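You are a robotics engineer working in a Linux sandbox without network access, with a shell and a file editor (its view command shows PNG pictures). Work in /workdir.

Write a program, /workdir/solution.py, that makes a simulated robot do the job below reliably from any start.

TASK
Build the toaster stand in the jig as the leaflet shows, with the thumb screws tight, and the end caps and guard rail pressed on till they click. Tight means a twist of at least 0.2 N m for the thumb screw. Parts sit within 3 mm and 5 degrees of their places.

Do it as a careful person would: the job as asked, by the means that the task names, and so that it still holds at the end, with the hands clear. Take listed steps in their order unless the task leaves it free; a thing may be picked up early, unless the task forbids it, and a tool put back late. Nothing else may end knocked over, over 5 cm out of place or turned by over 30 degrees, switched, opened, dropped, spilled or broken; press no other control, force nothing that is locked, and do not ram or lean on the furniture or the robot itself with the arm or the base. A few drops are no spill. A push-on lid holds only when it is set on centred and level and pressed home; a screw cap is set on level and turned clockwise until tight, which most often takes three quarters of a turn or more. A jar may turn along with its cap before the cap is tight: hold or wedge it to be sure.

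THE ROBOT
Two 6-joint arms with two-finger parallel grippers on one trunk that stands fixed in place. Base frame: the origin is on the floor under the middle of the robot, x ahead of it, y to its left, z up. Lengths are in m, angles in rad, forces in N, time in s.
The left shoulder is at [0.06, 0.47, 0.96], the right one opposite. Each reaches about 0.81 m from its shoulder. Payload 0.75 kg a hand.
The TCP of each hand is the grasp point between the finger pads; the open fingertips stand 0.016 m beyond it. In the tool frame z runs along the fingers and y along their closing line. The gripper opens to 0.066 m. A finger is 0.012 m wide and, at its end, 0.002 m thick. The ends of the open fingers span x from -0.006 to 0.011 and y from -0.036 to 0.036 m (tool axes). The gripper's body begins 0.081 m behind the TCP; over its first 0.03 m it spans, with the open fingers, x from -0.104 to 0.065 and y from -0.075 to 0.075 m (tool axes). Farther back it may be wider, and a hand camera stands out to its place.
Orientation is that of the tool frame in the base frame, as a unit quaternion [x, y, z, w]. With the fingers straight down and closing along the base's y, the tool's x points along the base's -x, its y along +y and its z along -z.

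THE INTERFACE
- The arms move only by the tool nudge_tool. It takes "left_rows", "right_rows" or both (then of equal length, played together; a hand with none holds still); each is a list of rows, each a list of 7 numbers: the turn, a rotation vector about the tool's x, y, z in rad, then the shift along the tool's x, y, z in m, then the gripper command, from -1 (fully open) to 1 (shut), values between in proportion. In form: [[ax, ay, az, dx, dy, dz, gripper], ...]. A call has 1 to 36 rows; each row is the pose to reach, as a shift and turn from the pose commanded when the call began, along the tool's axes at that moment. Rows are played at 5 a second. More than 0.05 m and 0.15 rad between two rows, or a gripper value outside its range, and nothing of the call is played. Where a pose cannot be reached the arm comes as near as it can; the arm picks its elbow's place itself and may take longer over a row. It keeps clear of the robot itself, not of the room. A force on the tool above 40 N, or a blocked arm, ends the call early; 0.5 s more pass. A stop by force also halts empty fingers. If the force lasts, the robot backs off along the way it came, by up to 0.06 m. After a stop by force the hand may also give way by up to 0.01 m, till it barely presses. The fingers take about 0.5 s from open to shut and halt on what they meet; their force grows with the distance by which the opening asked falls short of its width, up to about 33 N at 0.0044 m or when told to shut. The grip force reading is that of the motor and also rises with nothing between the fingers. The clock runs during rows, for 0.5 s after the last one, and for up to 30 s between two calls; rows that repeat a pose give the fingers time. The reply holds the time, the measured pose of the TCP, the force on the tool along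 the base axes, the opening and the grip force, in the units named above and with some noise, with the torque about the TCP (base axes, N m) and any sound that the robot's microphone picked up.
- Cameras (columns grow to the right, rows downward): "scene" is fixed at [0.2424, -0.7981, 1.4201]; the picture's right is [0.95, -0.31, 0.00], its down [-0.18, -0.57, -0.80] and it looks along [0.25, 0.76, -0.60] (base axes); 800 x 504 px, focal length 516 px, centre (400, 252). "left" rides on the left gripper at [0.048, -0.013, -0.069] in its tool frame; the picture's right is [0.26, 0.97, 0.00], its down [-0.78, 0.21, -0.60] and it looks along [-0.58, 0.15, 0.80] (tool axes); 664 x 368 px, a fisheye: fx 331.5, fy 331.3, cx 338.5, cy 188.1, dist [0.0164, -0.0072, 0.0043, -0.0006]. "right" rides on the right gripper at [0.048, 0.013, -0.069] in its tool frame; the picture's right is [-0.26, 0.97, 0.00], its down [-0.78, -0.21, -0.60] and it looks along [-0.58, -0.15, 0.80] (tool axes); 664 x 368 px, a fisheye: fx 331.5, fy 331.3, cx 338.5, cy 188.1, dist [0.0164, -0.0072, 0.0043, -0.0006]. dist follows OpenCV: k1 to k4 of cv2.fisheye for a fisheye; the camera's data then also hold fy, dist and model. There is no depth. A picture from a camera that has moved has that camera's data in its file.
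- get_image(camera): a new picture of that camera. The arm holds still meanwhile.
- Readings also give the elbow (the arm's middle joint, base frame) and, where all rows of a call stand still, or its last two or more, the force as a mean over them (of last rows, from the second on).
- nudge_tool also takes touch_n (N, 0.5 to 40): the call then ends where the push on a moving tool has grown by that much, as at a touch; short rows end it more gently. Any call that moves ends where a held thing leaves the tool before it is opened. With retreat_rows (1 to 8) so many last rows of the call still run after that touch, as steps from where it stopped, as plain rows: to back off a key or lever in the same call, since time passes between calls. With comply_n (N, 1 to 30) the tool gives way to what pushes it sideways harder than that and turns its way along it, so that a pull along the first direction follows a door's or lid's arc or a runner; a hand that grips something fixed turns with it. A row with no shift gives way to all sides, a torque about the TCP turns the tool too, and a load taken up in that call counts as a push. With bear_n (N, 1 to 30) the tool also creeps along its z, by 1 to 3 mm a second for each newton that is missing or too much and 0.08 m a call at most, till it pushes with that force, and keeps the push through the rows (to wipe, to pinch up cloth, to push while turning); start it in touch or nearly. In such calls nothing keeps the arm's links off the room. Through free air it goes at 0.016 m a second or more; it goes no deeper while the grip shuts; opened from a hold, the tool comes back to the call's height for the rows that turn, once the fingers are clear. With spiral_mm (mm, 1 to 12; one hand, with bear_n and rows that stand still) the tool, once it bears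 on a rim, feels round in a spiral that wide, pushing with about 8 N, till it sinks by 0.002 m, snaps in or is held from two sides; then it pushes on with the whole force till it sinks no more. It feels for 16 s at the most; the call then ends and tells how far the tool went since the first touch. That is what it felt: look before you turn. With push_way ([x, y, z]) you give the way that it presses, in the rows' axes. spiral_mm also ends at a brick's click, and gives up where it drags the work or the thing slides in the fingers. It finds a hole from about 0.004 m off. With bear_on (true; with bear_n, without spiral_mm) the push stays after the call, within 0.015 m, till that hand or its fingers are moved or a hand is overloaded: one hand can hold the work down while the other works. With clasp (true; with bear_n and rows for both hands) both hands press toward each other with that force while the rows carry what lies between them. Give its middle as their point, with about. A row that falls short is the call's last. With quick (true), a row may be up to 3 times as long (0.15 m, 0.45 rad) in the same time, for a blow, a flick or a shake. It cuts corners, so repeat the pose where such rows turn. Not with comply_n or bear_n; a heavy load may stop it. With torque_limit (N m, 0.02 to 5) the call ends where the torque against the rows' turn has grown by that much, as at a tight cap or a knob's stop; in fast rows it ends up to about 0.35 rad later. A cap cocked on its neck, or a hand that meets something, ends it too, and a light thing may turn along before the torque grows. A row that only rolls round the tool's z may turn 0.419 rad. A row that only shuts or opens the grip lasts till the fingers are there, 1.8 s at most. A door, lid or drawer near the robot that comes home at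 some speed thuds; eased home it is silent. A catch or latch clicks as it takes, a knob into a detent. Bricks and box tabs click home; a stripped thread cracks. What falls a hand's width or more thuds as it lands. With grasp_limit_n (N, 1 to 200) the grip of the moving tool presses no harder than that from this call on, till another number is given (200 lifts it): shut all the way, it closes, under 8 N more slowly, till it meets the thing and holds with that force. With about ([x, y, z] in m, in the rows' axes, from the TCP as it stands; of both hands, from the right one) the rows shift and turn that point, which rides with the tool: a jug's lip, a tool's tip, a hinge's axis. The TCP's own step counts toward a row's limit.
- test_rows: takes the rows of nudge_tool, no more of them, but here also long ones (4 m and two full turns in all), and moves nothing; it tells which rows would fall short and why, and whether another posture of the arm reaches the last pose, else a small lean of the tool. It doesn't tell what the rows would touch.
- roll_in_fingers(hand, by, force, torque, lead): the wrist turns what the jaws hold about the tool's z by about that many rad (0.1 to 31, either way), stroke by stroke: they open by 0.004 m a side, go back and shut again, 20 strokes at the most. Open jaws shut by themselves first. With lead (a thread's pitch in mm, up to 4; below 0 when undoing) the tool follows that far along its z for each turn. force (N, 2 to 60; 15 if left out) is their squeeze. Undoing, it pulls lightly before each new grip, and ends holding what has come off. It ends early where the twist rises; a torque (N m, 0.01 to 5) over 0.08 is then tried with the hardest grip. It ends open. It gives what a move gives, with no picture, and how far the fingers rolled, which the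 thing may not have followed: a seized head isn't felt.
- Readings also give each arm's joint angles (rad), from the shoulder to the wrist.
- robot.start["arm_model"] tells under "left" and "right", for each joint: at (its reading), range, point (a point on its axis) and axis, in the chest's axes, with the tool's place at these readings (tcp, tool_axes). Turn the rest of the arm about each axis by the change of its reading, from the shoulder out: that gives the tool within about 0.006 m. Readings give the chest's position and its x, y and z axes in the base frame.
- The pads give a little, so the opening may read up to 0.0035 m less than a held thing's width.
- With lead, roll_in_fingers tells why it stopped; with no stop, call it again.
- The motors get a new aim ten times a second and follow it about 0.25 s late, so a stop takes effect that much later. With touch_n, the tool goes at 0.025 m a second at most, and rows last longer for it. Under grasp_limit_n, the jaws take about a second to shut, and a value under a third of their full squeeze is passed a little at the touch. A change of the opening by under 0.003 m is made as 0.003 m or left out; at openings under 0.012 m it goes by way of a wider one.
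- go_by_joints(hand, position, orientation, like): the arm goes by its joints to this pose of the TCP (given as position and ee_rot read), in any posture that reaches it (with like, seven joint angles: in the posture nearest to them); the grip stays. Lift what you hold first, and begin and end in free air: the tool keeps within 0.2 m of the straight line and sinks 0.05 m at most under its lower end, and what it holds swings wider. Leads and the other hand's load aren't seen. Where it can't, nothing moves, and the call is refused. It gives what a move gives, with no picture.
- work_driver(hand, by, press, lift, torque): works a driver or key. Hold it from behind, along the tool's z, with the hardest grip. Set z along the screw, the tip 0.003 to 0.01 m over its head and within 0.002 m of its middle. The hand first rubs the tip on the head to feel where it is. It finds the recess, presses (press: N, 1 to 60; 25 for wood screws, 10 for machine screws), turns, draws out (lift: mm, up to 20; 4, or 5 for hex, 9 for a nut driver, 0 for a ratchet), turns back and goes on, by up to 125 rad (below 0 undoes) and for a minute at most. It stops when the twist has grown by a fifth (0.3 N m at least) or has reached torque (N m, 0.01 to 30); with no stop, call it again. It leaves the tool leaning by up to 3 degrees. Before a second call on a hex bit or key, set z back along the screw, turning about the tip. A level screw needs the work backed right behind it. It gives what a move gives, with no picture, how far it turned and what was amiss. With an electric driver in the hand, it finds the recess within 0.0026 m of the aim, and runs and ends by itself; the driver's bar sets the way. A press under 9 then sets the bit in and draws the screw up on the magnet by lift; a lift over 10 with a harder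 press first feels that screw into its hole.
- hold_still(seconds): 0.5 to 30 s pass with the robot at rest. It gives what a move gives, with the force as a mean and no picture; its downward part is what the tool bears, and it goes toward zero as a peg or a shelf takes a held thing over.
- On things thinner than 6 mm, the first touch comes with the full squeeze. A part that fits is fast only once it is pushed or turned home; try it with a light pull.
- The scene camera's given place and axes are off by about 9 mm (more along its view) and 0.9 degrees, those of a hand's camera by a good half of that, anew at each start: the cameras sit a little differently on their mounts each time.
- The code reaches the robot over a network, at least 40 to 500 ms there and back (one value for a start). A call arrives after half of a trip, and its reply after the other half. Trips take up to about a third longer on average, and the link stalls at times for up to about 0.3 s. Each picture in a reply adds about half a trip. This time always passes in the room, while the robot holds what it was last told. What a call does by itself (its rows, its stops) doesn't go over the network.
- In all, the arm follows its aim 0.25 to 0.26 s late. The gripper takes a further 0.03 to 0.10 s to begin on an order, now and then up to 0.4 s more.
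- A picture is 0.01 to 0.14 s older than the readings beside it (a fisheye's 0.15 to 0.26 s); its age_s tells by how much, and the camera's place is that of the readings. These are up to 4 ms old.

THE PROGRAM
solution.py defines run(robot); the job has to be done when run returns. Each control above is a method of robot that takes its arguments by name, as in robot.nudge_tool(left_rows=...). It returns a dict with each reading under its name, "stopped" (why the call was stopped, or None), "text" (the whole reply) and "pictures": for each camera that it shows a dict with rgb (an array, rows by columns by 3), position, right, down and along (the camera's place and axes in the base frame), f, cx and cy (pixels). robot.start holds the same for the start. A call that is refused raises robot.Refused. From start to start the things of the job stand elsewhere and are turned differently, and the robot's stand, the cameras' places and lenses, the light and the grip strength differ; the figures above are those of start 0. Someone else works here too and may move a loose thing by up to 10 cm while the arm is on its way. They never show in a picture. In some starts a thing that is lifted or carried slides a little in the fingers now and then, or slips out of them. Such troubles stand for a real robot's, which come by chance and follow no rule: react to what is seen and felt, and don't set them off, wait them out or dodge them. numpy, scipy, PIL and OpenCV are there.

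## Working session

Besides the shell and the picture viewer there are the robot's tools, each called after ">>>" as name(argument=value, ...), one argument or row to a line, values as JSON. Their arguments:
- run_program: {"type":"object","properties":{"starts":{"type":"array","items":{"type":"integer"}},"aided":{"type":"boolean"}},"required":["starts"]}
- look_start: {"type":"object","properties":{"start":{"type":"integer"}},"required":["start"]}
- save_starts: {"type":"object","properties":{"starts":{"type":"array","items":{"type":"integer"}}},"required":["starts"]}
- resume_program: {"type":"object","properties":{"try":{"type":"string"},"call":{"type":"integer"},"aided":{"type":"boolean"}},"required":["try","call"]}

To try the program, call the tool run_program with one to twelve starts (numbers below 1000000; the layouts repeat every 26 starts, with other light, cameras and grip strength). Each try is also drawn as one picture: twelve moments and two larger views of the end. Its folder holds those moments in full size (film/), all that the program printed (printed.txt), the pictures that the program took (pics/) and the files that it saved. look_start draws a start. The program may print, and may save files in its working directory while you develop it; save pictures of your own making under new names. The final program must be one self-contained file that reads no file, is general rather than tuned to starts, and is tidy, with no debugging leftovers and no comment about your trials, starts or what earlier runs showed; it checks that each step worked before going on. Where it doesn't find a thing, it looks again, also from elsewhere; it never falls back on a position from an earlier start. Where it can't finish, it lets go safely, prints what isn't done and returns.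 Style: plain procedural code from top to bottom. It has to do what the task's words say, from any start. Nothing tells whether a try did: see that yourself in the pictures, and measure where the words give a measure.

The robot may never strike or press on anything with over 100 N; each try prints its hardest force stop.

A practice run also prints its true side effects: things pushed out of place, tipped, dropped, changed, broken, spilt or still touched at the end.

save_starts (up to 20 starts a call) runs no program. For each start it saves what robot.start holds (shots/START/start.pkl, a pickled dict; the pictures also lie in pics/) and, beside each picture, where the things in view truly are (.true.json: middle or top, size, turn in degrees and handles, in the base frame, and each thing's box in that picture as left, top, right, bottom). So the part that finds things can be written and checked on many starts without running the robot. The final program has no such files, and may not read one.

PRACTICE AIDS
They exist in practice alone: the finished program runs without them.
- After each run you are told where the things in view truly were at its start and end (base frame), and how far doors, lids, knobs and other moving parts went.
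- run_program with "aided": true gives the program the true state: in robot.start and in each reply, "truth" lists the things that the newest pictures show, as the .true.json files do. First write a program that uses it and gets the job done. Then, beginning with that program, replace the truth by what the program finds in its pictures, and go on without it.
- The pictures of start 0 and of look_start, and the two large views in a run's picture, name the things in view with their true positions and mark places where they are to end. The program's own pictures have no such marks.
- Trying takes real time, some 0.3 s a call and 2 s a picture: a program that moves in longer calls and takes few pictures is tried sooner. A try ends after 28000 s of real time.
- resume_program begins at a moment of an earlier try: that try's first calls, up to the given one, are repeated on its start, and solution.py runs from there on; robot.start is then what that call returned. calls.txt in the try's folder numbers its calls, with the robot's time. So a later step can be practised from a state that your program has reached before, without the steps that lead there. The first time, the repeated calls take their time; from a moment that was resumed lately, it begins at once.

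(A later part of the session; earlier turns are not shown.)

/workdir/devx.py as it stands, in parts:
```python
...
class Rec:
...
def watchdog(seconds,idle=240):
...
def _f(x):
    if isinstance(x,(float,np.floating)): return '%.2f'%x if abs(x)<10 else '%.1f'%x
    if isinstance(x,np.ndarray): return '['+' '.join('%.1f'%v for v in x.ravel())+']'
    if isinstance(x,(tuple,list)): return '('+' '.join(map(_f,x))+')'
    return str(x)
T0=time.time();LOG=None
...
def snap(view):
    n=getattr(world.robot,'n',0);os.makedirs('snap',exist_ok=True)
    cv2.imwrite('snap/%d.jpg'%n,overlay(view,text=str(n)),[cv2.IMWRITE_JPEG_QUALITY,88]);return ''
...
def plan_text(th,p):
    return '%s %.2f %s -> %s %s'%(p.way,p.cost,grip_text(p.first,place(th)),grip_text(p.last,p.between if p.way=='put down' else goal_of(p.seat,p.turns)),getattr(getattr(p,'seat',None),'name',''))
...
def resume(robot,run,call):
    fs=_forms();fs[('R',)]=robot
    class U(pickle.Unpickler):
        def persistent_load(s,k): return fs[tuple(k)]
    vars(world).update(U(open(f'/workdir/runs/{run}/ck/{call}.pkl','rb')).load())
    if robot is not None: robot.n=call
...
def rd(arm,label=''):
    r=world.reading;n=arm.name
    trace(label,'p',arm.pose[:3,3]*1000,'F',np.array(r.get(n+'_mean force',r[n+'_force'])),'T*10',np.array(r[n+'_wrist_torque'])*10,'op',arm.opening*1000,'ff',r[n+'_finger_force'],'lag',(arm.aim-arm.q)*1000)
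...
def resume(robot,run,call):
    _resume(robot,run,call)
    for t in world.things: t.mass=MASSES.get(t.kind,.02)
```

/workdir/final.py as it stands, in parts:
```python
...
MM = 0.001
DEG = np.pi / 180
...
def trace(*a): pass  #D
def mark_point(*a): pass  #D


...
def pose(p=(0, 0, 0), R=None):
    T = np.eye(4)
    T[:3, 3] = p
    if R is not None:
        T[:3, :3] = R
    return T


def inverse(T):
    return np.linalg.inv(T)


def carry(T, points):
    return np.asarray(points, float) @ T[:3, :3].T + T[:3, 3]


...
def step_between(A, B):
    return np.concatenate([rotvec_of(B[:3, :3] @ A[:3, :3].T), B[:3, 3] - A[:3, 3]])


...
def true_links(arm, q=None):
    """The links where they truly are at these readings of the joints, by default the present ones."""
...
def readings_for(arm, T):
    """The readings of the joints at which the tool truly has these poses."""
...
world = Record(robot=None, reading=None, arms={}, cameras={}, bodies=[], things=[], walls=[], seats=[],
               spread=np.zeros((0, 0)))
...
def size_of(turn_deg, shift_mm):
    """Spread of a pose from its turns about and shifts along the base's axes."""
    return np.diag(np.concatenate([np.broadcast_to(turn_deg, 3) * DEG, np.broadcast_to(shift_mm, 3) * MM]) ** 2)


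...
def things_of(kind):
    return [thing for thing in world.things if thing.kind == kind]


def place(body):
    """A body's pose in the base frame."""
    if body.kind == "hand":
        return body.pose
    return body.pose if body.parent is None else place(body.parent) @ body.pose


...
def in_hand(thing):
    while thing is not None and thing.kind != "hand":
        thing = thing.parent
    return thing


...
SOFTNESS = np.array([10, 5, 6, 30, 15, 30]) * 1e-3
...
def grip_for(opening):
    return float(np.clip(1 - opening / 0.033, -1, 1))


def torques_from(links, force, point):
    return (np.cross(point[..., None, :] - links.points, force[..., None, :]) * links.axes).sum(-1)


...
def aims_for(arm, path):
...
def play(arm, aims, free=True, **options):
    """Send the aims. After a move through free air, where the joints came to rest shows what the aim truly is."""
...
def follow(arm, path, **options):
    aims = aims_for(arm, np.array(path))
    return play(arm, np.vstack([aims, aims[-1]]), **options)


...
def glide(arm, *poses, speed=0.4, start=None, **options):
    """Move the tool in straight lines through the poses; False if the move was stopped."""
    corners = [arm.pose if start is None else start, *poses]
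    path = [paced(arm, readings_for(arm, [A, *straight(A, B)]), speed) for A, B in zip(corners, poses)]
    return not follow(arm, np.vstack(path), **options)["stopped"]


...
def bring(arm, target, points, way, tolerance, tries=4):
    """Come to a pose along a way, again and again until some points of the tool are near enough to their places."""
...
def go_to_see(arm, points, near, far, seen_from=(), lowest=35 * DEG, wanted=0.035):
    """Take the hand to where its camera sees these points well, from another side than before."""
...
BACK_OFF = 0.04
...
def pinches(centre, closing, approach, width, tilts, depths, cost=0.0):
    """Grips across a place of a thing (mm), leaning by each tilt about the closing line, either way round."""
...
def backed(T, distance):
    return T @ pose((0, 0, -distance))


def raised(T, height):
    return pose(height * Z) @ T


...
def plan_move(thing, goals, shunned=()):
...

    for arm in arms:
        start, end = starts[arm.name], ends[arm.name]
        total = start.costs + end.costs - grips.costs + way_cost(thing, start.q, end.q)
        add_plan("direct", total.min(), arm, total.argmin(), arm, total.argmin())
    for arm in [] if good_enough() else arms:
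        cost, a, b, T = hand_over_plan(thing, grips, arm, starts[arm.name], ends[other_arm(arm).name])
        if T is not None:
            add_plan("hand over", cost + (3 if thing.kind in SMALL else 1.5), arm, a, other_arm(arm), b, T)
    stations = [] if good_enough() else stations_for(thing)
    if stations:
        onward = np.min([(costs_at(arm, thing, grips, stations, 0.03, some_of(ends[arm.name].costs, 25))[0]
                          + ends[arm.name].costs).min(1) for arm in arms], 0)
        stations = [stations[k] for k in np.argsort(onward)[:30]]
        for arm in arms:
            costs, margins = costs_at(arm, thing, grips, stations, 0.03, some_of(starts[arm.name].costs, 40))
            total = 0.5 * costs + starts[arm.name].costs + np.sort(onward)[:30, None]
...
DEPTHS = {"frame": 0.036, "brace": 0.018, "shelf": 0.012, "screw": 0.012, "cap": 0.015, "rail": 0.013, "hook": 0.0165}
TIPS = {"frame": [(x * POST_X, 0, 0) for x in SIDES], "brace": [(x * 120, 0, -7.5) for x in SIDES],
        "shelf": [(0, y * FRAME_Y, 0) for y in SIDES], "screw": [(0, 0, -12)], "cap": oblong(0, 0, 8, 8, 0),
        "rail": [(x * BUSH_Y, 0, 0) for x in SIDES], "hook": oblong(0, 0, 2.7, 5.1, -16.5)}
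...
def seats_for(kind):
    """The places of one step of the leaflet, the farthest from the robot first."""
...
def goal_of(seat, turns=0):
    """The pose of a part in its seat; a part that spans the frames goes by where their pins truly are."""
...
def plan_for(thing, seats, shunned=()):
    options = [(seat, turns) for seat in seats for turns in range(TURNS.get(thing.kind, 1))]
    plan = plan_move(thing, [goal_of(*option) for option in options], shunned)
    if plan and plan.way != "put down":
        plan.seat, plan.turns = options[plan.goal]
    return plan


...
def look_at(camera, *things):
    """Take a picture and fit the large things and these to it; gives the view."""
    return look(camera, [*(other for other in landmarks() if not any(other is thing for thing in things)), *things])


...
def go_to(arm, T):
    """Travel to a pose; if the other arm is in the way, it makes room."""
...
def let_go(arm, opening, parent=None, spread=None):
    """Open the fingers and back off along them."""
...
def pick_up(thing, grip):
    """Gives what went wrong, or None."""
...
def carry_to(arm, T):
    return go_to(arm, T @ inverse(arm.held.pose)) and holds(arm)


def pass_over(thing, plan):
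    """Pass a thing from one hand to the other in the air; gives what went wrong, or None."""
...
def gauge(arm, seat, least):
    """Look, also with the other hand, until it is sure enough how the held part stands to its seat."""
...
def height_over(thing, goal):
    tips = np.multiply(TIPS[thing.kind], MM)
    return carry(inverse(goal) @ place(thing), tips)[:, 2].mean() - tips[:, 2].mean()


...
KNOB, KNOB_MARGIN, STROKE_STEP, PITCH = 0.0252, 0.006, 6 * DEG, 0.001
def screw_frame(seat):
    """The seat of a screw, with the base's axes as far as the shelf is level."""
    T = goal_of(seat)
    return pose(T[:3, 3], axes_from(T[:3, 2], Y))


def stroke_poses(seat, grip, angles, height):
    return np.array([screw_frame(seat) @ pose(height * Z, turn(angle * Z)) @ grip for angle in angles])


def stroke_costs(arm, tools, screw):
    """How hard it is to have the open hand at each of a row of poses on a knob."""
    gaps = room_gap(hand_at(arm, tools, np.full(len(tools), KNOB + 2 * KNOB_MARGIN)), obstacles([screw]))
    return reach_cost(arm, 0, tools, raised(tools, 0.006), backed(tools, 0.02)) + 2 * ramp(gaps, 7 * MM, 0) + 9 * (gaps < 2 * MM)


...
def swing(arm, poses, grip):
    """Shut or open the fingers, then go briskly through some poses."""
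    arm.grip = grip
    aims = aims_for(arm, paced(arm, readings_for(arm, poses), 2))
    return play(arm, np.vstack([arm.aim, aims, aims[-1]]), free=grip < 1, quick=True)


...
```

>>> resume_program(
  try="024_start10",
  call=203,
)

```text
start 10: the program ran to its end; ended at 1087 s after 224 calls; force stops 0; side effects: ts screw3 is still touched; picture: runs/029_start10/film.png
truly, at the start (base frame, m): assembly jig middle [0.553, -0.24, 0.764], turned -90.0 degrees; side frame middle [0.468, -0.61, 0.851], turned 90.0 degrees; side frame middle [0.468, -0.675, 0.851], turned 90.0 degrees; cross brace middle [0.468, -0.468, 0.764], turned 0.0 degrees; cross brace middle [0.468, -0.512, 0.764], turned 0.0 degrees; cross brace middle [0.468, -0.556, 0.764], turned 0.0 degrees; steel shelf middle [0.473, 0.072, 0.77], turned 0.0 degrees; utensil hook middle [0.359, -0.227, 0.754], turned 81.0 degrees; utensil hook middle [0.368, -0.19, 0.784], turned -92.0 degrees; utensil hook middle [0.373, -0.102, 0.754], turned 161.0 degrees; utensil hook middle [0.368, -0.29, 0.784], turned -90.0 degrees; utensil hook middle [0.373, -0.403, 0.754], turned 101.0 degrees; guard rail middle [0.473, 0.215, 0.781], turned 0.0 degrees; thumb screw middle [0.308, -0.053, 0.749], turned 61.0 degrees; end cap middle [0.311, -0.272, 0.758], turned -90.0 degrees; thumb screw middle [0.285, -0.13, 0.758], turned -128.0 degrees
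truly, at the end (base frame, m): assembly jig middle [0.553, -0.24, 0.764], turned -90.0 degrees; side frame middle [0.553, -0.11, 0.854], turned -90.0 degrees; side frame middle [0.553, -0.37, 0.854], turned 90.0 degrees; cross brace middle [0.493, -0.239, 0.809], turned 90.0 degrees; cross brace middle [0.613, -0.24, 0.809], turned 90.0 degrees; cross brace middle [0.553, -0.24, 0.809], turned 90.0 degrees; steel shelf middle [0.547, -0.24, 0.931], turned -90.0 degrees; utensil hook middle [0.359, -0.227, 0.754], turned 81.0 degrees; utensil hook middle [0.368, -0.19, 0.784], turned -92.0 degrees; utensil hook middle [0.373, -0.102, 0.754], turned 161.0 degrees; utensil hook middle [0.368, -0.29, 0.784], turned -90.0 degrees; utensil hook middle [0.373, -0.403, 0.754], turned 101.0 degrees; guard rail middle [0.473, 0.215, 0.781], turned 0.0 degrees; thumb screw middle [0.308, -0.053, 0.749], turned 61.0 degrees; end cap middle [0.311, -0.272, 0.758], turned -90.0 degrees; thumb screw middle [0.598, -0.1, 0.933], turned 170.0 degrees
```

```bash
cd /workdir && cut -c1-170 runs/029_start10/log.txt | grep -v bring | sed 's/ op .* lag \[/ lag [/' ; cut -c1-1500 runs/029_start10/printed.txt
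```

```text
203 1/1 CK screw
203 5/5 PLAN screw 1 direct 0.65 r t20 az147 m9 [-1  0 28] -> r t20 az60 m9 [-1  0 28] back right thumb screw
206 15/5 pre-grasp screw 1 (0.85 23) 
208 17/5 near (0.84 89) 
210 20/6 shut 24.0 of 25.2
211 23/6 lifted 24.0 miss [1.1 0.6 3.5 3.8 -2.9 -4.2]
212 24/6 held (0.81 64) [0.0 0.0 0.0 0.0 0.0 0.0] op 24.0 
212 24/6 CK screw
212 24/6 PLAN screw 1 direct 0.53 r t19 az149 m5 [-1  0 26] -> r t20 az58 m9 [-1  0 26] back right thumb screw
213 30/6 CK hover
214 32/6 held (0.85 61) [0.3 -0.7 -0.1 -0.3 -0.2 0.5] op 24.0 
214 32/6 doubt 0.59
216 35/6 sink 6.00 is 7.26 1.13 24.0
217 38/6 sink 3.00 is 4.65 1.76 24.0
218 49/6 started 120 p [602.0 -378.7 958.0] F [-17.6 -5.4 -1.9] T*10 [2.5 -2.4 1.8] lag [1.5 1.9 -19.9 -3.8 11.1 6.1]
222 56/7 left (0.80 43) [0.5 1.1 -120.2 0.7 -1.4 4.7] 
222 58/9 stroke right 1.53 [-138.0 -222.0] 0.00
224 63/9 knob (0.87 65) 
227 71/9 turn 0.57 tz 0.04 tzz 0.04 lag 0.1 off 1.2 p [599.9 -378.7 958.7] F [29.7 4.5 3.9] T*10 [-0.6 3.1 0.4] lag [3.1 -33.2 -4.7 0.3 4.0 5.2]
229 79/9 turn 0.80 tz 0.03 tzz 0.03 lag -0.1 off 0.8 p [599.0 -379.6 959.8] F [17.0 1.7 -0.2] T*10 [-0.4 -1.5 0.3] lag [4.7 -28.3 -9.5 -0.5 3.4 3.2]
231 87/9 turn 1.03 tz 0.00 tzz 0.00 lag -0.1 off 0.8 p [598.9 -379.6 960.6] F [1.5 -0.7 -4.7] T*10 [-0.2 -3.4 0.0] lag [4.0 -28.2 -6.3 1.4 0.1 3.8]
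233 95/9 turn 1.27 tz 0.08 tzz 0.08 lag 0.1 off 0.6 p [599.3 -379.1 959.6] F [13.3 1.1 -0.8] T*10 [-0.3 -2.2 0.8] lag [3.5 -27.3 -10.7 0.2 6.6 6.2]
235 103/9 turn 1.50 tz 0.06 tzz 0.06 lag 0.2 off 1.2 p [599.9 -379.0 959.4] F [19.2 1.7 0.7] T*10 [-2.1 -2.7 0.6] lag [3.5 -29.4 -6.5 0.4 5.7 7.4]
237 111/9 turn 1.73 tz 0.05 tzz 0.05 lag 0.1 off 0.9 p [599.0 -379.7 959.1] F [26.8 3.4 5.9] T*10 [-1.2 3.6 0.5] lag [4.5 -25.1 -14.8 0.4 8.4 6.8]
239 120/9 turn 1.97 tz 0.06 tzz 0.06 lag 0.3 off 0.9 p [599.5 -378.7 958.3] F [18.5 2.0 1.1] T*10 [-0.7 0.4 0.6] lag [1.8 -30.3 -7.1 -1.8 4.8 8.6]
241 128/9 turn 2.20 tz 0.08 tzz 0.08 lag 0.4 off 1.0 p [599.3 -378.2 958.4] F [19.2 2.5 4.3] T*10 [0.4 1.7 0.8] lag [0.2 -29.5 -7.4 -0.1 4.5 7.9]
243 136/9 turn 2.43 tz 0.07 tzz 0.07 lag 0.1 off 0.9 p [599.6 -378.7 957.5] F [27.5 2.8 5.0] T*10 [0.8 5.9 0.7] lag [1.3 -29.1 -10.4 -0.1 8.1 3.8]
245 144/9 turn 2.67 tz 0.05 tzz 0.05 lag 0.1 off 0.7 p [599.3 -379.2 958.0] F [10.6 1.8 0.2] T*10 [-0.1 -1.7 0.5] lag [1.2 -28.0 -10.0 2.1 5.8 3.8]
247 152/9 turn 2.90 tz 0.07 tzz 0.07 lag 0.3 off 0.4 p [599.1 -378.7 958.0] F [26.7 3.1 4.7] T*10 [-0.4 5.0 0.7] lag [0.7 -29.5 -6.4 1.1 2.0 7.2]
249 160/9 turn 3.13 tz 0.05 tzz 0.05 lag 0.5 off 0.7 p [599.4 -378.9 957.8] F [16.7 1.8 0.6] T*10 [-0.2 0.9 0.5] lag [1.4 -29.9 -5.8 0.2 2.5 10.8]
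251 167/10 turn 3.37 tz 0.09 tzz 0.09 lag 0.2 off 0.5 p [599.0 -379.3 957.3] F [24.6 2.4 3.5] T*10 [-0.7 1.0 0.9] lag [2.3 -31.6 -3.6 4.7 -1.8 7.0]
253 176/10 turn 3.60 tz 0.05 tzz 0.05 lag 0.4 off 0.6 p [599.2 -379.3 956.9] F [22.2 1.5 1.0] T*10 [-1.0 0.4 0.5] lag [2.8 -30.5 -5.8 3.3 1.3 10.2]
255 183/10 turn 3.83 tz 0.08 tzz 0.08 lag 0.5 off 0.7 p [599.4 -379.0 956.7] F [24.7 3.5 3.3] T*10 [-0.7 2.3 0.8] lag [1.9 -32.0 -3.2 -0.5 0.2 11.6]
257 191/10 turn 4.07 tz 0.03 tzz 0.03 lag 0.4 off 0.8 p [599.5 -379.1 956.2] F [20.6 3.7 1.3] T*10 [-0.8 2.0 0.3] lag [3.1 -27.1 -12.9 1.7 9.6 10.5]
259 200/10 turn 4.30 tz 0.04 tzz 0.04 lag 0.1 off 1.1 p [598.9 -380.0 956.4] F [26.1 3.1 4.7] T*10 [-3.9 2.6 0.4] lag [4.9 -32.5 -1.8 0.7 -4.2 6.9]
261 212/10 turn 4.53 tz 0.07 tzz 0.07 lag -0.0 off 0.8 p [599.0 -379.6 955.4] F [26.2 3.2 4.0] T*10 [-0.2 3.5 0.7] lag [4.3 -26.6 -15.1 0.6 8.7 4.6]
263 221/10 turn 4.77 tz 0.05 tzz 0.05 lag 0.1 off 0.9 p [599.6 -378.9 955.2] F [21.8 2.8 2.3] T*10 [-0.2 0.3 0.5] lag [3.1 -28.9 -10.5 0.5 8.0 5.8]
265 230/10 turn 5.00 tz 0.12 tzz 0.12 lag 0.1 off 0.9 p [599.1 -379.7 955.8] F [27.6 3.3 4.7] T*10 [-0.9 4.3 1.2] lag [5.6 -24.3 -16.4 -2.6 10.4 8.6]
267 239/10 turn 5.23 tz 0.08 tzz 0.08 lag 0.1 off 0.4 p [599.0 -379.1 955.3] F [17.6 2.8 1.1] T*10 [0.2 1.0 0.8] lag [2.4 -29.2 -8.3 -1.6 2.9 5.5]
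269 248/10 turn 5.47 tz 0.07 tzz 0.07 lag 0.5 off 0.7 p [599.4 -378.8 954.2] F [29.4 4.9 3.6] T*10 [-0.9 4.7 0.7] lag [1.4 -29.5 -10.5 0.1 7.4 11.6]
271 257/10 turn 5.70 tz 0.07 tzz 0.07 lag 0.3 off 0.7 p [598.4 -379.4 955.3] F [12.3 1.5 0.6] T*10 [0.1 4.1 0.7] lag [2.4 -26.3 -11.7 4.6 2.8 9.2]
273 266/10 turn 5.93 tz 0.04 tzz 0.04 lag 0.2 off 0.7 p [599.3 -379.3 955.1] F [8.6 1.9 -2.1] T*10 [-0.5 -2.9 0.4] lag [3.2 -31.6 -2.2 2.6 -1.7 7.6]
275 275/10 turn 6.17 tz 0.36 tzz 0.36 lag 2.0 off 0.7 p [599.4 -379.1 954.6] F [26.6 2.2 5.6] T*10 [0.3 4.9 3.6] lag [3.6 -27.8 -10.2 0.3 6.9 39.7]
277 283/10 turn 6.40 tz 0.42 tzz 0.42 lag 2.6 off 1.7 p [600.0 -377.7 953.5] F [29.5 3.1 3.2] T*10 [-0.6 2.6 4.2] lag [1.1 -34.2 -1.6 0.9 2.6 47.3]
279 293/10 turn 6.63 tz 0.52 tzz 0.52 lag 2.9 off 0.9 p [599.7 -378.9 953.8] F [22.2 2.1 2.0] T*10 [0.3 2.8 5.2] lag [3.4 -27.6 -12.9 -0.1 10.7 55.0]
281 304/10 turn 6.87 tz 0.43 tzz 0.42 lag 2.6 off 3.6 p [601.1 -376.3 954.2] F [33.8 4.6 3.5] T*10 [1.0 4.1 4.3] lag [-0.7 -28.8 -9.6 -0.4 16.8 44.8]
283 312/10 turn 7.10 tz 0.37 tzz 0.37 lag 2.6 off 0.9 p [599.6 -378.8 954.2] F [5.7 -0.7 -0.4] T*10 [0.5 -2.6 3.7] lag [1.8 -31.1 -5.1 -1.0 3.3 48.7]
287 320/10 seated? (0.88 26) 1.40 
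287 320/10 CK screw
287 325/15 PLAN screw 3 put down 4.20 r t19 az-5 m9 [-3 10 18] -> r t25 az-53 m5 [-3 10 18] 
289 333/15 pre-grasp screw 3 (0.83 52) 
291 335/15 near (0.78 121) 
294 341/15 shut 24.1 of 25.2
295 344/15 lifted 24.1 miss [-0.4 6.0 -1.2 -5.5 0.8 0.3]
296 346/15 held (0.75 53) [0.0 0.0 0.0 0.0 0.0 0.0] op 24.1 
296 346/15 CK screw
296 347/17 PLAN screw 3 put down 4.53 r t21 az-2 m5 [-3  9 18] -> r t28 az124 m5 [-3  9 18] 
298 355/17 held (0.95 28) [0.2 -0.6 0.4 -0.0 -0.2 0.0] op 24.1 
303 363/17 CK screw
303 366/20 PLAN screw 3 direct 1.03 r t19 az-90 m9 [ 0  6 30] -> r t50 az60 m9 [ 0  6 30] back left thumb screw
306 375/20 pre-grasp screw 3 (0.78 47) 
308 378/21 near (0.64 125) 
310 381/21 shut 24.1 of 25.2
311 383/21 lifted 24.1 miss [-0.9 -2.8 8.4 3.6 -8.0 -4.1]
312 384/21 held (0.74 60) [-64.7 21.4 162.0 34.9 57.1 6.9] op 24.1 
312 384/21 CK screw
312 385/21 PLAN screw 3 direct 0.75 r t20 az-83 m5 [ 0  5 30] -> r t49 az60 m9 [ 0  5 30] back left thumb screw
313 390/21 CK hover
314 392/21 held (0.91 30) [-66.8 21.0 160.6 34.5 56.0 6.9] op 23.8 
314 392/21 doubt 1.18
316 395/21 observer (0.92 34) (0.71 274) [-66.0 21.1 161.2 34.4 56.1 7.4] op 23.8 
316 395/21 doubt 0.42
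321 404/21 sink 6.00 is 8.78 0.59 23.8
322 407/21 sink 3.00 is 6.27 0.37 24.0
323 417/21 started 78 p [595.0 -94.8 962.8] F [-17.9 -20.3 -2.7] T*10 [7.1 -4.0 7.0] lag [1.1 3.1 -26.7 -4.3 5.0 6.2]
327 425/22 left (0.82 26) [-0.9 1.2 -77.7 -0.6 0.4 6.1] 
327 427/24 stroke right 0.98 [-192.0 -252.0] 45.0
330 436/24 knob (0.83 66) 
333 444/24 turn 0.38 tz 0.11 tzz -0.25 lag -0.1 off 0.5 p [594.6 -98.2 963.7] F [-13.6 -12.2 -0.2] T*10 [3.8 0.0 1.1] lag [3.4 -5.1 -10.4 -14.9 -3.4 6.9]
335 453/24 turn 0.55 tz 0.12 tzz -0.24 lag -0.3 off 0.6 p [594.0 -97.9 963.7] F [-17.5 -15.3 1.8] T*10 [4.1 -0.7 1.2] lag [1.4 -5.7 -8.0 -12.0 -8.4 1.9]
337 462/24 turn 0.72 tz 0.13 tzz -0.08 lag -0.0 off 0.3 p [594.1 -98.2 963.4] F [-14.7 -12.2 0.2] T*10 [2.5 -0.9 1.3] lag [2.3 -3.3 -14.8 -8.8 0.8 4.1]
339 472/24 turn 0.88 tz 0.16 tzz -0.19 lag -0.1 off 0.5 p [594.5 -98.8 963.5] F [-12.9 -11.3 0.1] T*10 [3.8 -0.3 1.6] lag [4.5 -1.5 -17.7 -12.2 5.3 3.3]
341 480/24 turn 1.05 tz 0.14 tzz -0.17 lag -0.2 off 0.6 p [594.8 -98.5 963.3] F [-14.4 -11.3 -0.3] T*10 [3.6 -1.1 1.4] lag [2.9 -4.7 -11.9 -6.9 -1.1 2.0]
343 489/24 turn 1.22 tz 0.14 tzz -0.23 lag -0.4 off 0.8 p [594.4 -97.7 963.3] F [-14.6 -12.7 -0.2] T*10 [4.4 -1.7 1.4] lag [1.4 -4.3 -12.4 -6.0 0.2 -7.7]
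345 498/24 turn 1.38 tz 0.12 tzz -0.27 lag -0.1 off 0.2 p [594.2 -98.2 963.2] F [-15.6 -12.4 0.0] T*10 [4.2 -0.4 1.2] lag [2.5 -3.0 -13.8 -9.8 -0.2 4.0]
347 507/24 turn 1.55 tz 0.17 tzz -0.16 lag -0.4 off 0.4 p [594.6 -98.2 962.9] F [-13.9 -11.5 0.1] T*10 [3.7 -0.6 1.7] lag [2.4 -3.8 -13.6 -6.2 1.0 -4.7]
349 516/24 turn 1.72 tz 0.16 tzz -0.18 lag -0.4 off 0.3 p [594.4 -98.1 962.1] F [-13.9 -11.6 0.1] T*10 [3.8 -0.7 1.6] lag [0.8 -6.9 -8.3 -4.3 -7.6 -3.7]
351 525/24 turn 1.88 tz 0.06 tzz -0.29 lag -0.1 off 0.8 p [595.0 -98.2 962.9] F [-11.1 -9.4 0.2] T*10 [3.7 -0.2 0.6] lag [4.9 -2.5 -15.8 -15.3 7.8 4.6]
353 533/24 turn 2.05 tz 0.13 tzz -0.30 lag -0.6 off 0.7 p [594.4 -97.8 962.2] F [-13.7 -11.8 1.4] T*10 [4.6 -0.3 1.3] lag [1.1 -2.9 -17.9 1.9 6.9 -19.2]
355 542/24 turn 2.22 tz 0.09 tzz -0.25 lag -0.3 off 0.8 p [594.8 -99.1 962.4] F [-12.1 -11.4 0.5] T*10 [3.8 -0.9 0.9] lag [3.4 -1.0 -19.5 -1.7 6.5 -5.3]
357 550/24 turn 2.38 tz 0.12 tzz -0.34 lag -0.5 off 0.8 p [595.0 -98.5 961.7] F [-13.2 -11.7 0.6] T*10 [5.0 -0.6 1.2] lag [3.2 -2.4 -20.2 0.2 10.9 -15.0]
359 558/25 turn 2.55 tz 0.09 tzz -0.29 lag -0.3 off 0.8 p [595.0 -98.8 961.5] F [-13.3 -11.7 -0.2] T*10 [4.1 -0.2 0.9] lag [5.1 -3.4 -15.2 -13.6 4.4 2.0]
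361 565/25 turn 2.72 tz 0.04 tzz -0.07 lag -0.5 off 1.1 p [594.9 -97.5 962.0] F [-16.9 -13.4 0.1] T*10 [1.9 -2.2 0.4] lag [0.4 -7.9 -4.6 -3.0 -8.1 -7.7]
363 574/25 turn 2.88 tz 0.14 tzz -0.12 lag -0.0 off 1.0 p [595.2 -98.0 961.5] F [-12.0 -11.4 0.4] T*10 [3.1 -1.2 1.4] lag [3.0 -5.5 -11.4 -6.6 2.2 3.8]
365 584/25 turn 3.05 tz 0.13 tzz -0.32 lag -0.5 off 0.6 p [594.4 -97.9 961.6] F [-13.5 -11.3 -0.1] T*10 [4.6 0.1 1.3] lag [1.0 -1.5 -20.2 4.0 9.1 -17.1]
367 592/25 turn 3.22 tz 0.12 tzz -0.24 lag -0.2 off 0.6 p [594.8 -98.5 961.5] F [-12.4 -11.3 -0.1] T*10 [3.9 -0.3 1.2] lag [4.1 -3.2 -13.5 -12.3 1.9 2.8]
369 600/25 turn 3.38 tz 0.09 tzz -0.34 lag -0.6 off 0.8 p [595.1 -98.6 961.3] F [-13.0 -10.7 0.6] T*10 [4.5 0.0 0.9] lag [4.0 -2.7 -15.8 -7.4 5.6 -9.7]
371 609/25 turn 3.55 tz 0.15 tzz -0.21 lag -0.3 off 0.4 p [594.4 -98.1 961.8] F [-12.4 -11.6 -0.4] T*10 [3.8 0.1 1.5] lag [2.6 -2.7 -12.2 -11.0 -0.9 -0.6]
373 618/25 turn 3.72 tz 0.10 tzz -0.25 lag -0.3 off 0.4 p [594.3 -98.0 960.5] F [-15.0 -12.8 -0.4] T*10 [4.0 -0.9 1.0] lag [2.2 -3.6 -14.5 -7.9 1.4 -1.9]
375 627/25 turn 3.88 tz 0.11 tzz -0.34 lag -0.7 off 1.0 p [595.1 -99.1 960.8] F [-12.7 -10.9 -1.0] T*10 [5.0 -0.7 1.1] lag [4.9 -3.9 -11.4 -13.9 -1.8 -5.2
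377 635/25 turn 4.05 tz 0.11 tzz -0.37 lag -0.8 off 1.3 p [595.4 -99.1 960.6] F [-12.8 -11.1 -0.6] T*10 [5.3 -0.8 1.1] lag [4.0 -6.0 -7.5 -9.9 -6.4 -6.9]
379 643/25 turn 4.22 tz 0.12 tzz -0.33 lag -0.7 off 1.2 p [595.4 -99.0 960.7] F [-13.6 -11.6 -1.0] T*10 [4.8 -0.3 1.2] lag [5.0 -4.0 -11.2 -12.3 -0.5 -6.3
381 652/25 turn 4.38 tz 0.13 tzz -0.20 lag -0.3 off 1.3 p [595.3 -99.2 960.3] F [-13.2 -11.3 0.2] T*10 [3.7 -0.7 1.3] lag [4.6 -2.8 -15.6 -6.0 3.8 -2.5]
383 661/25 turn 4.55 tz 0.12 tzz -0.37 lag -0.6 off 0.9 p [595.0 -97.9 959.6] F [-15.0 -12.0 0.6] T*10 [5.1 0.1 1.2] lag [2.5 -6.4 -9.7 -7.6 -0.8 -10.1]
385 671/25 turn 4.72 tz 0.11 tzz -0.31 lag -0.2 off 0.7 p [594.8 -98.9 960.3] F [-14.1 -10.7 0.5] T*10 [4.5 -0.3 1.1] lag [5.3 -0.9 -17.0 -14.8 5.3 3.4]
387 679/25 turn 4.88 tz 0.14 tzz -0.27 lag -0.3 off 0.9 p [595.0 -98.8 959.6] F [-13.6 -11.3 -0.4] T*10 [4.7 -1.2 1.4] lag [3.7 -5.0 -10.2 -9.7 -3.3 2.4]
389 688/25 turn 5.05 tz 0.09 tzz -0.35 lag -0.9 off 1.7 p [595.5 -99.5 958.7] F [-12.7 -11.4 -0.2] T*10 [5.2 -1.6 0.9] lag [4.2 -8.3 -4.7 -10.1 -11.8 -7.6
391 696/25 turn 5.22 tz 0.15 tzz -0.32 lag -0.6 off 1.2 p [595.4 -98.8 959.9] F [-11.1 -10.2 0.8] T*10 [4.7 0.6 1.5] lag [4.7 -2.7 -14.4 -9.0 4.7 -9.5]
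393 704/25 turn 5.38 tz 0.15 tzz -0.29 lag -0.5 off 0.8 p [594.9 -98.9 959.3] F [-13.7 -12.5 0.2] T*10 [4.8 -0.6 1.5] lag [2.4 -2.7 -16.5 2.1 3.4 -12.6]
395 712/25 turn 5.55 tz 0.15 tzz -0.25 lag -0.7 off 0.5 p [594.7 -98.3 959.0] F [-15.9 -11.9 0.1] T*10 [4.3 -0.2 1.5] lag [0.3 -7.1 -6.1 0.2 -10.3 -10.8]
397 721/25 turn 5.72 tz 0.12 tzz -0.49 lag -0.9 off 1.4 p [595.6 -98.7 959.3] F [-13.2 -12.5 0.0] T*10 [6.4 -0.1 1.2] lag [5.1 -4.5 -10.9 -12.1 2.0 -13.3]
399 731/25 turn 5.88 tz 0.16 tzz -0.26 lag -0.7 off 0.4 p [594.6 -98.4 958.6] F [-14.4 -12.4 0.9] T*10 [4.6 -0.5 1.6] lag [1.8 -4.3 -12.3 -2.7 -2.3 -12.2]
401 740/25 turn 6.05 tz 0.27 tzz -0.11 lag 0.0 off 0.6 p [594.9 -98.4 958.4] F [-13.1 -12.3 0.3] T*10 [4.2 -0.6 2.7] lag [2.8 -7.6 -3.7 -13.3 -11.4 15.0]
403 748/25 turn 6.22 tz 0.33 tzz 0.05 lag 0.5 off 0.6 p [594.7 -98.3 958.5] F [-13.9 -11.8 -0.2] T*10 [3.2 -0.7 3.3] lag [2.2 -3.0 -15.9 -1.3 4.3 11.5]
405 758/25 turn 6.38 tz 0.33 tzz 0.04 lag 0.4 off 0.1 p [594.4 -98.3 958.0] F [-14.1 -11.6 -0.7] T*10 [3.4 -0.9 3.3] lag [1.6 -4.9 -11.7 -4.8 -3.7 16.0]
407 766/25 turn 6.55 tz 0.38 tzz 0.11 lag 0.7 off 0.6 p [594.6 -98.0 958.6] F [-12.4 -11.6 0.1] T*10 [3.4 -1.9 3.8] lag [1.9 -2.8 -16.3 -1.8 5.7 15.5]
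409 775/25 turn 6.72 tz 0.30 tzz 0.01 lag 0.4 off 0.7 p [594.9 -98.1 958.1] F [-13.1 -11.3 0.4] T*10 [3.9 -2.6 3.0] lag [3.1 -3.1 -17.3 -5.0 8.2 11.6]
411 783/25 turn 6.88 tz 0.34 tzz 0.06 lag 0.5 off 1.2 p [595.3 -97.8 958.7] F [-11.5 -10.5 -1.0] T*10 [3.1 -0.7 3.4] lag [1.5 -5.0 -12.4 2.0 3.6 11.5]
413 792/25 turn 7.05 tz 0.31 tzz 0.07 lag 0.7 off 1.2 p [595.4 -98.2 959.1] F [-10.8 -10.6 -0.6] T*10 [2.7 -0.5 3.1] lag [4.9 -2.2 -15.8 -11.7 9.6 22.3]
417 798/25 seated? (0.90 42) 0.59 
417 798/25 CK screw
417 801/27 PLAN screw 2 put down 5.04 r t15 az-107 m9 [10 -3 18] -> r t25 az-67 m5 [10 -3 18] 
420 808/28 pre-grasp screw 2 (0.79 71) 
423 811/28 near (0.82 112) 
425 814/28 shut 24.0 of 25.2
426 816/28 lifted 24.0 miss [-0.4 1.8 5.8 0.6 -1.6 1.3]
427 817/28 held (0.74 114) [0.0 0.0 0.0 0.0 0.0 0.0] op 24.0 
427 817/28 CK screw
427 818/29 no plan
427 818/29 CK end
```

```bash
cd /workdir && cat > solution.py <<'EOF'
exec(open('/workdir/final.py').read());exec(open('/workdir/devx.py').read())
def run(robot):
    watchdog(1200);robot=Rec(robot);resume(robot,'029_start10',287)
    seat=[s for s in world.seats if s.kind=='screw'][0];arm=world.arms['right'];pads=[(0.003,0,0.008)]
    wide=arm.grip=grip_for(KNOB+2*KNOB_MARGIN);S=screw_frame(seat)[:3,3]
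    def tq(r):
        M=np.array(r['right_wrist_torque'])+np.cross(arm.pose[:3,3]-S,r['right_force']);return M[2]
    for tilt,depth,hz in [(0,7,21),(0,11,21),(30,7,21),(45,7,21),(45,3,21),(45,11,21),(60,7,21),(60,3,21),(60,11,21),(60,7,18)]:
        best=None
        for grip,_,_ in pinches((0,0,hz),X,-Z,25.2,[tilt],[depth]):
            A=-np.arange(67)*6*DEG;T=stroke_poses(seat,grip,A,0);c=stroke_costs(arm,T,seat.thing);sw=np.abs(np.diff(readings_for(arm,T),axis=0)).max(1)
            for i in range(60):
                m=c[i:i+7].max()+3*sw[i:i+6].max()
                if best is None or m<best[0]: best=(m,grip,A[i:i+7])
        if best[0]>8: trace('skip',tilt,depth,hz);continue
        P=stroke_poses(seat,best[1],best[2],0)
        go_to(arm,backed(P[0],BACK_OFF));look_at('right',seat.thing);P=stroke_poses(seat,best[1],best[2],0)
        bring(arm,P[0],pads,P[0][:3,2],1.2*MM,3)
        out=[]
        for g,dz in ((wide,0),(1.0,-1.5),(1.0,0),(wide,0),(1.0,0)):
            r=swing(arm,raised(P,dz*MM),g);out.append('%s %.2f/%.2f'%('c' if g==1 else 'o',r['right_wrist_torque'][2],tq(r)))
            swing(arm,P[::-1],wide)
        trace('T',tilt,depth,hz,'q3',arm.q[2],*out)
        glide(arm,backed(arm.pose,BACK_OFF))
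EOF
```

```text
(no output)
```

>>> resume_program(
  try="029_start10",
  call=287,
)

```text
start 10: the program ran to its end; ended at 997 s after 129 calls; force stops 0; side effects: none; picture: runs/030_start10/film.png
truly, at the start (base frame, m): assembly jig middle [0.553, -0.24, 0.764], turned -90.0 degrees; side frame middle [0.468, -0.61, 0.851], turned 90.0 degrees; side frame middle [0.468, -0.675, 0.851], turned 90.0 degrees; cross brace middle [0.468, -0.468, 0.764], turned 0.0 degrees; cross brace middle [0.468, -0.512, 0.764], turned 0.0 degrees; cross brace middle [0.468, -0.556, 0.764], turned 0.0 degrees; steel shelf middle [0.473, 0.072, 0.77], turned 0.0 degrees; utensil hook middle [0.359, -0.227, 0.754], turned 81.0 degrees; utensil hook middle [0.368, -0.19, 0.784], turned -92.0 degrees; utensil hook middle [0.373, -0.102, 0.754], turned 161.0 degrees; utensil hook middle [0.368, -0.29, 0.784], turned -90.0 degrees; utensil hook middle [0.373, -0.403, 0.754], turned 101.0 degrees; guard rail middle [0.473, 0.215, 0.781], turned 0.0 degrees; thumb screw middle [0.308, -0.053, 0.749], turned 61.0 degrees; end cap middle [0.311, -0.272, 0.758], turned -90.0 degrees; thumb screw middle [0.285, -0.13, 0.758], turned -128.0 degrees
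truly, at the end (base frame, m): assembly jig middle [0.553, -0.24, 0.764], turned -90.0 degrees; side frame middle [0.553, -0.11, 0.854], turned -90.0 degrees; side frame middle [0.552, -0.371, 0.854], turned 90.0 degrees; cross brace middle [0.493, -0.239, 0.809], turned 90.0 degrees; cross brace middle [0.613, -0.241, 0.809], turned 90.0 degrees; cross brace middle [0.553, -0.24, 0.809], turned 90.0 degrees; steel shelf middle [0.546, -0.241, 0.931], turned -90.0 degrees; utensil hook middle [0.359, -0.227, 0.754], turned 81.0 degrees; utensil hook middle [0.368, -0.19, 0.784], turned -92.0 degrees; utensil hook middle [0.373, -0.102, 0.754], turned 161.0 degrees; utensil hook middle [0.368, -0.29, 0.784], turned -90.0 degrees; utensil hook middle [0.373, -0.403, 0.754], turned 101.0 degrees; guard rail middle [0.473, 0.215, 0.781], turned 0.0 degrees; end cap middle [0.311, -0.272, 0.758], turned -90.0 degrees; thumb screw middle [0.285, -0.13, 0.758], turned -128.0 degrees; end cap middle [0.311, -0.314, 0.758], turned -90.0 degrees
```

```bash
cd /workdir && grep -v bring runs/030_start10/log.txt; cut -c1-1500 runs/030_start10/printed.txt
```

```text
300 328/1 T 0 7 21 q3 0.78 o 0.06/0.14 c 0.35/0.41 c 0.36/0.38 o 0.02/0.07 c 0.26/0.27
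314 354/1 T 0 11 21 q3 0.77 o 0.00/0.02 c 0.29/0.31 c 0.39/0.44 o 0.00/0.02 c 0.32/0.34
328 383/1 T 30 7 21 q3 0.95 o 0.17/0.27 c 0.42/0.51 c 0.45/0.54 o 0.17/0.29 c 0.47/0.58
343 418/2 T 45 7 21 q3 0.86 o 0.30/0.35 c 0.57/0.60 c 0.66/0.68 o 0.29/0.34 c 0.66/0.68
357 445/2 T 45 3 21 q3 0.87 o 0.31/0.31 c 0.52/0.42 c 0.57/0.49 o 0.29/0.30 c 0.49/0.42
372 478/2 T 45 11 21 q3 1.59 o 0.22/0.32 c 0.38/0.47 c 0.37/0.42 o 0.25/0.34 c 0.44/0.50
387 512/2 T 60 7 21 q3 0.86 o 0.36/0.42 c 0.58/0.63 c 0.58/0.65 o 0.39/0.47 c 0.59/0.64
401 542/2 T 60 3 21 q3 0.89 o 0.32/0.34 c 0.51/0.41 c 0.46/0.37 o 0.38/0.41 c 0.55/0.46
415 570/3 T 60 11 21 q3 1.03 o 0.35/0.46 c 0.67/0.76 c 0.66/0.76 o 0.35/0.46 c 0.65/0.76
416 571/3 skip 60 7 18
```

```bash
cd /workdir
cat > solution.py <<'EOF'
exec(open('/workdir/final.py').read());exec(open('/workdir/devx.py').read())
def press_test(arm,thing,goal,point,label):
    q=arm.q.copy();links=true_links(arm);T0=arm.pose.copy()
    for F in range(4,36,3):
        aim=aims_for(arm,q[None])[0]-SOFTNESS*torques_from(links,F*Z,point)
        r=play(arm,np.array([(arm.aim+aim)/2,aim,aim,aim]),free=False)
        rd(arm,'%s F %d moved %s'%(label,F,_f((arm.pose[:3,3]-T0[:3,3])*1000)))
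        if 'heard' in r['text'] or r['stopped']: print(r['text']);break
    follow(arm,[arm.q,arm.q],free=False);rd(arm,'eased')
def run(robot):
    watchdog(900);robot=Rec(robot);resume(robot,'029_start10',417)
    for kind in ('cap','rail'):
        world.seats+=seats_for(kind)
        seat=[s for s in world.seats if s.kind==kind][0]
        for _ in range(4):
            held=[a.held for a in world.arms.values() if a.held]
            plans=[(plan_for(e,[seat]),e) for e in held or things_of(kind)]
            plan,thing=min([p for p in plans if p[0]],key=lambda p:p[0].cost)
            trace('PLAN',thing.name,plan_text(thing,plan))
            if not in_hand(thing): trace(pick_up(thing,plan.first))
            elif plan.way=='hand over': trace(pass_over(thing,plan))
            else: break
        arm=plan.last.arm;D=DEPTHS[kind]
        carry_to(arm,raised(goal_of(seat,plan.turns),D+0.012))
        gauge(arm,seat,1)
        world.plan=plan
        mark_point('hover')
        goal=goal_of(seat,plan.turns);tips=carry(thing.pose,np.multiply(TIPS[kind],MM))
        tool_at=lambda h:raised(goal,h)@inverse(thing.pose)
        h=D+0.004
        bring(arm,tool_at(h),tips,-Z,0.9*MM,5)
        for k in range(11):
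            glide(arm,tool_at(h-0.002),start=tool_at(h),speed=0.15,free=False);h-=0.002
            rd(arm,'h %.0f is %.1f'%(h*1000,height_over(thing,goal)*1000))
            if height_over(thing,goal)>h+0.003: break
        v=look_at(arm.name,thing);trace(v.fits[thing.name],height_over(thing,goal)*1000,snap(v))
        mark_point('down')
        press_test(arm,thing,goal,carry(arm.pose,(0.003,0,0.008)),kind)
        let_go(arm,arm.width+2*plan.last.margin,seat.base,size_of(2,(1,1,3)))
        for _ in range(2):
            go_to_see(arm,carry(goal,np.multiply(TIPS[kind],MM)),0.1 if kind=='cap' else 0.18,0.25,[carry(goal,(0,0,0.2))],10*DEG)
            v=look_at(arm.name,thing);trace('seen',v.fits[thing.name],step_between(goal_of(seat,plan.turns),place(thing))*np.repeat([1/DEG,1/MM],3),snap(v))
        seat.thing,thing.done=thing,True
    mark_point('end')
EOF
```

```text
(no output)
```

>>> resume_program(
  try="029_start10",
  call=417,
)

```text
start 10: the program ran to its end; ended at 1239 s after 89 calls; force stops 0; side effects: none; picture: runs/031_start10/film.png
truly, at the start (base frame, m): assembly jig middle [0.553, -0.24, 0.764], turned -90.0 degrees; side frame middle [0.468, -0.61, 0.851], turned 90.0 degrees; side frame middle [0.468, -0.675, 0.851], turned 90.0 degrees; cross brace middle [0.468, -0.468, 0.764], turned 0.0 degrees; cross brace middle [0.468, -0.512, 0.764], turned 0.0 degrees; cross brace middle [0.468, -0.556, 0.764], turned 0.0 degrees; steel shelf middle [0.473, 0.072, 0.77], turned 0.0 degrees; utensil hook middle [0.359, -0.227, 0.754], turned 81.0 degrees; utensil hook middle [0.368, -0.19, 0.784], turned -92.0 degrees; utensil hook middle [0.373, -0.102, 0.754], turned 161.0 degrees; utensil hook middle [0.368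, -0.29, 0.784], turned -90.0 degrees; utensil hook middle [0.373, -0.403, 0.754], turned 101.0 degrees; guard rail middle [0.473, 0.215, 0.781], turned 0.0 degrees; thumb screw middle [0.308, -0.053, 0.749], turned 61.0 degrees; end cap middle [0.311, -0.272, 0.758], turned -90.0 degrees; thumb screw middle [0.285, -0.13, 0.758], turned -128.0 degrees
truly, at the end (base frame, m): assembly jig middle [0.553, -0.24, 0.764], turned -90.0 degrees; side frame middle [0.553, -0.11, 0.854], turned -90.0 degrees; side frame middle [0.553, -0.37, 0.854], turned 90.0 degrees; cross brace middle [0.493, -0.24, 0.809], turned 90.0 degrees; cross brace middle [0.613, -0.24, 0.809], turned 90.0 degrees; cross brace middle [0.553, -0.24, 0.809], turned 90.0 degrees; steel shelf middle [0.546, -0.24, 0.931], turned -90.0 degrees; utensil hook middle [0.359, -0.227, 0.754], turned 81.0 degrees; utensil hook middle [0.368, -0.19, 0.784], turned -92.0 degrees; utensil hook middle [0.373, -0.102, 0.754], turned 161.0 degrees; utensil hook middle [0.368, -0.29, 0.784], turned -90.0 degrees; utensil hook middle [0.373, -0.403, 0.754], turned 101.0 degrees; guard rail middle [0.631, -0.24, 0.958], turned -90.0 degrees; thumb screw middle [0.308, -0.053, 0.749], turned 61.0 degrees; end cap middle [0.655, -0.38, 0.956], turned 180.0 degrees; thumb screw middle [0.598, -0.1, 0.933], turned 174.0 degrees
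time: 1120.8
left_position: [0.5605, -0.0249, 0.9681]
left_ee_rot: [0.059, 0.838, -0.492, 0.227]
left_force: [-0.5, -0.6, 0.9]
left_mean force: [-0.11, -0.36, -0.18]
left_wrist_torque: [-0.01, 0.0, 0.0]
left_opening: 0.0329
left_finger_force: 0.1
left_joint angles: [0.639, 0.787, 0.0, 1.051, 1.192, 0.559, -0.325]
left_elbow: [0.264, 0.3181, 1.13]
right_position: [0.6446, -0.3874, 0.9622]
right_ee_rot: [0.937, -0.054, 0.344, -0.033]
right_force: [24.9, 4.9, 20.6]
right_mean force: [25.32, 4.73, 19.83]
right_wrist_torque: [-0.28, 0.13, 0.0]
right_opening: 0.0207
right_finger_force: 33.0
right_joint angles: [0.169, 0.421, 0.0, 1.473, -0.162, 0.552, -2.751]
right_elbow: [0.2338, -0.4401, 1.209]
right joints allow a turn about the tool's z of: [5.76, -0.175]
chest position: [0.0001, 0.0002, 0.96]
chest axes: [[1.0, 0.0, -0.0002], [0.0, 1.0, -0.0003], [0.0002, 0.0003, 1.0]]
heard: snap
time: 1226.0
left_position: [0.3936, -0.1783, 1.0228]
left_ee_rot: [-0.049, 0.845, -0.403, 0.349]
left_force: [-1.8, 3.5, 0.9]
left_mean force: [-1.45, 4.06, 0.8]
left_wrist_torque: [-0.04, 0.09, 0.05]
left_opening: 0.0237
left_finger_force: 0.1
left_joint angles: [1.19, 0.817, 0.0, 0.798, -0.714, 0.55, 1.724]
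left_elbow: [0.156, 0.229, 1.1222]
right_position: [0.6285, -0.2424, 0.981]
right_ee_rot: [-0.585, 0.721, -0.322, 0.184]
right_force: [2.5, -1.4, 8.5]
right_mean force: [1.24, -1.88, 8.88]
right_wrist_torque: [-0.23, 0.28, -0.13]
right_opening: 0.0025
right_finger_force: 32.8
right_joint angles: [0.562, 0.623, 0.0, 1.091, -0.7, 1.035, -0.555]
right_elbow: [0.249, -0.3511, 1.1691]
right joints allow a turn about the tool's z of: [3.491, -2.443]
chest position: [0.0001, 0.0002, 0.96]
chest axes: [[1.0, 0.0, -0.0002], [0.0, 1.0, -0.0002], [0.0002, 0.0002, 1.0]]
heard: snap
```

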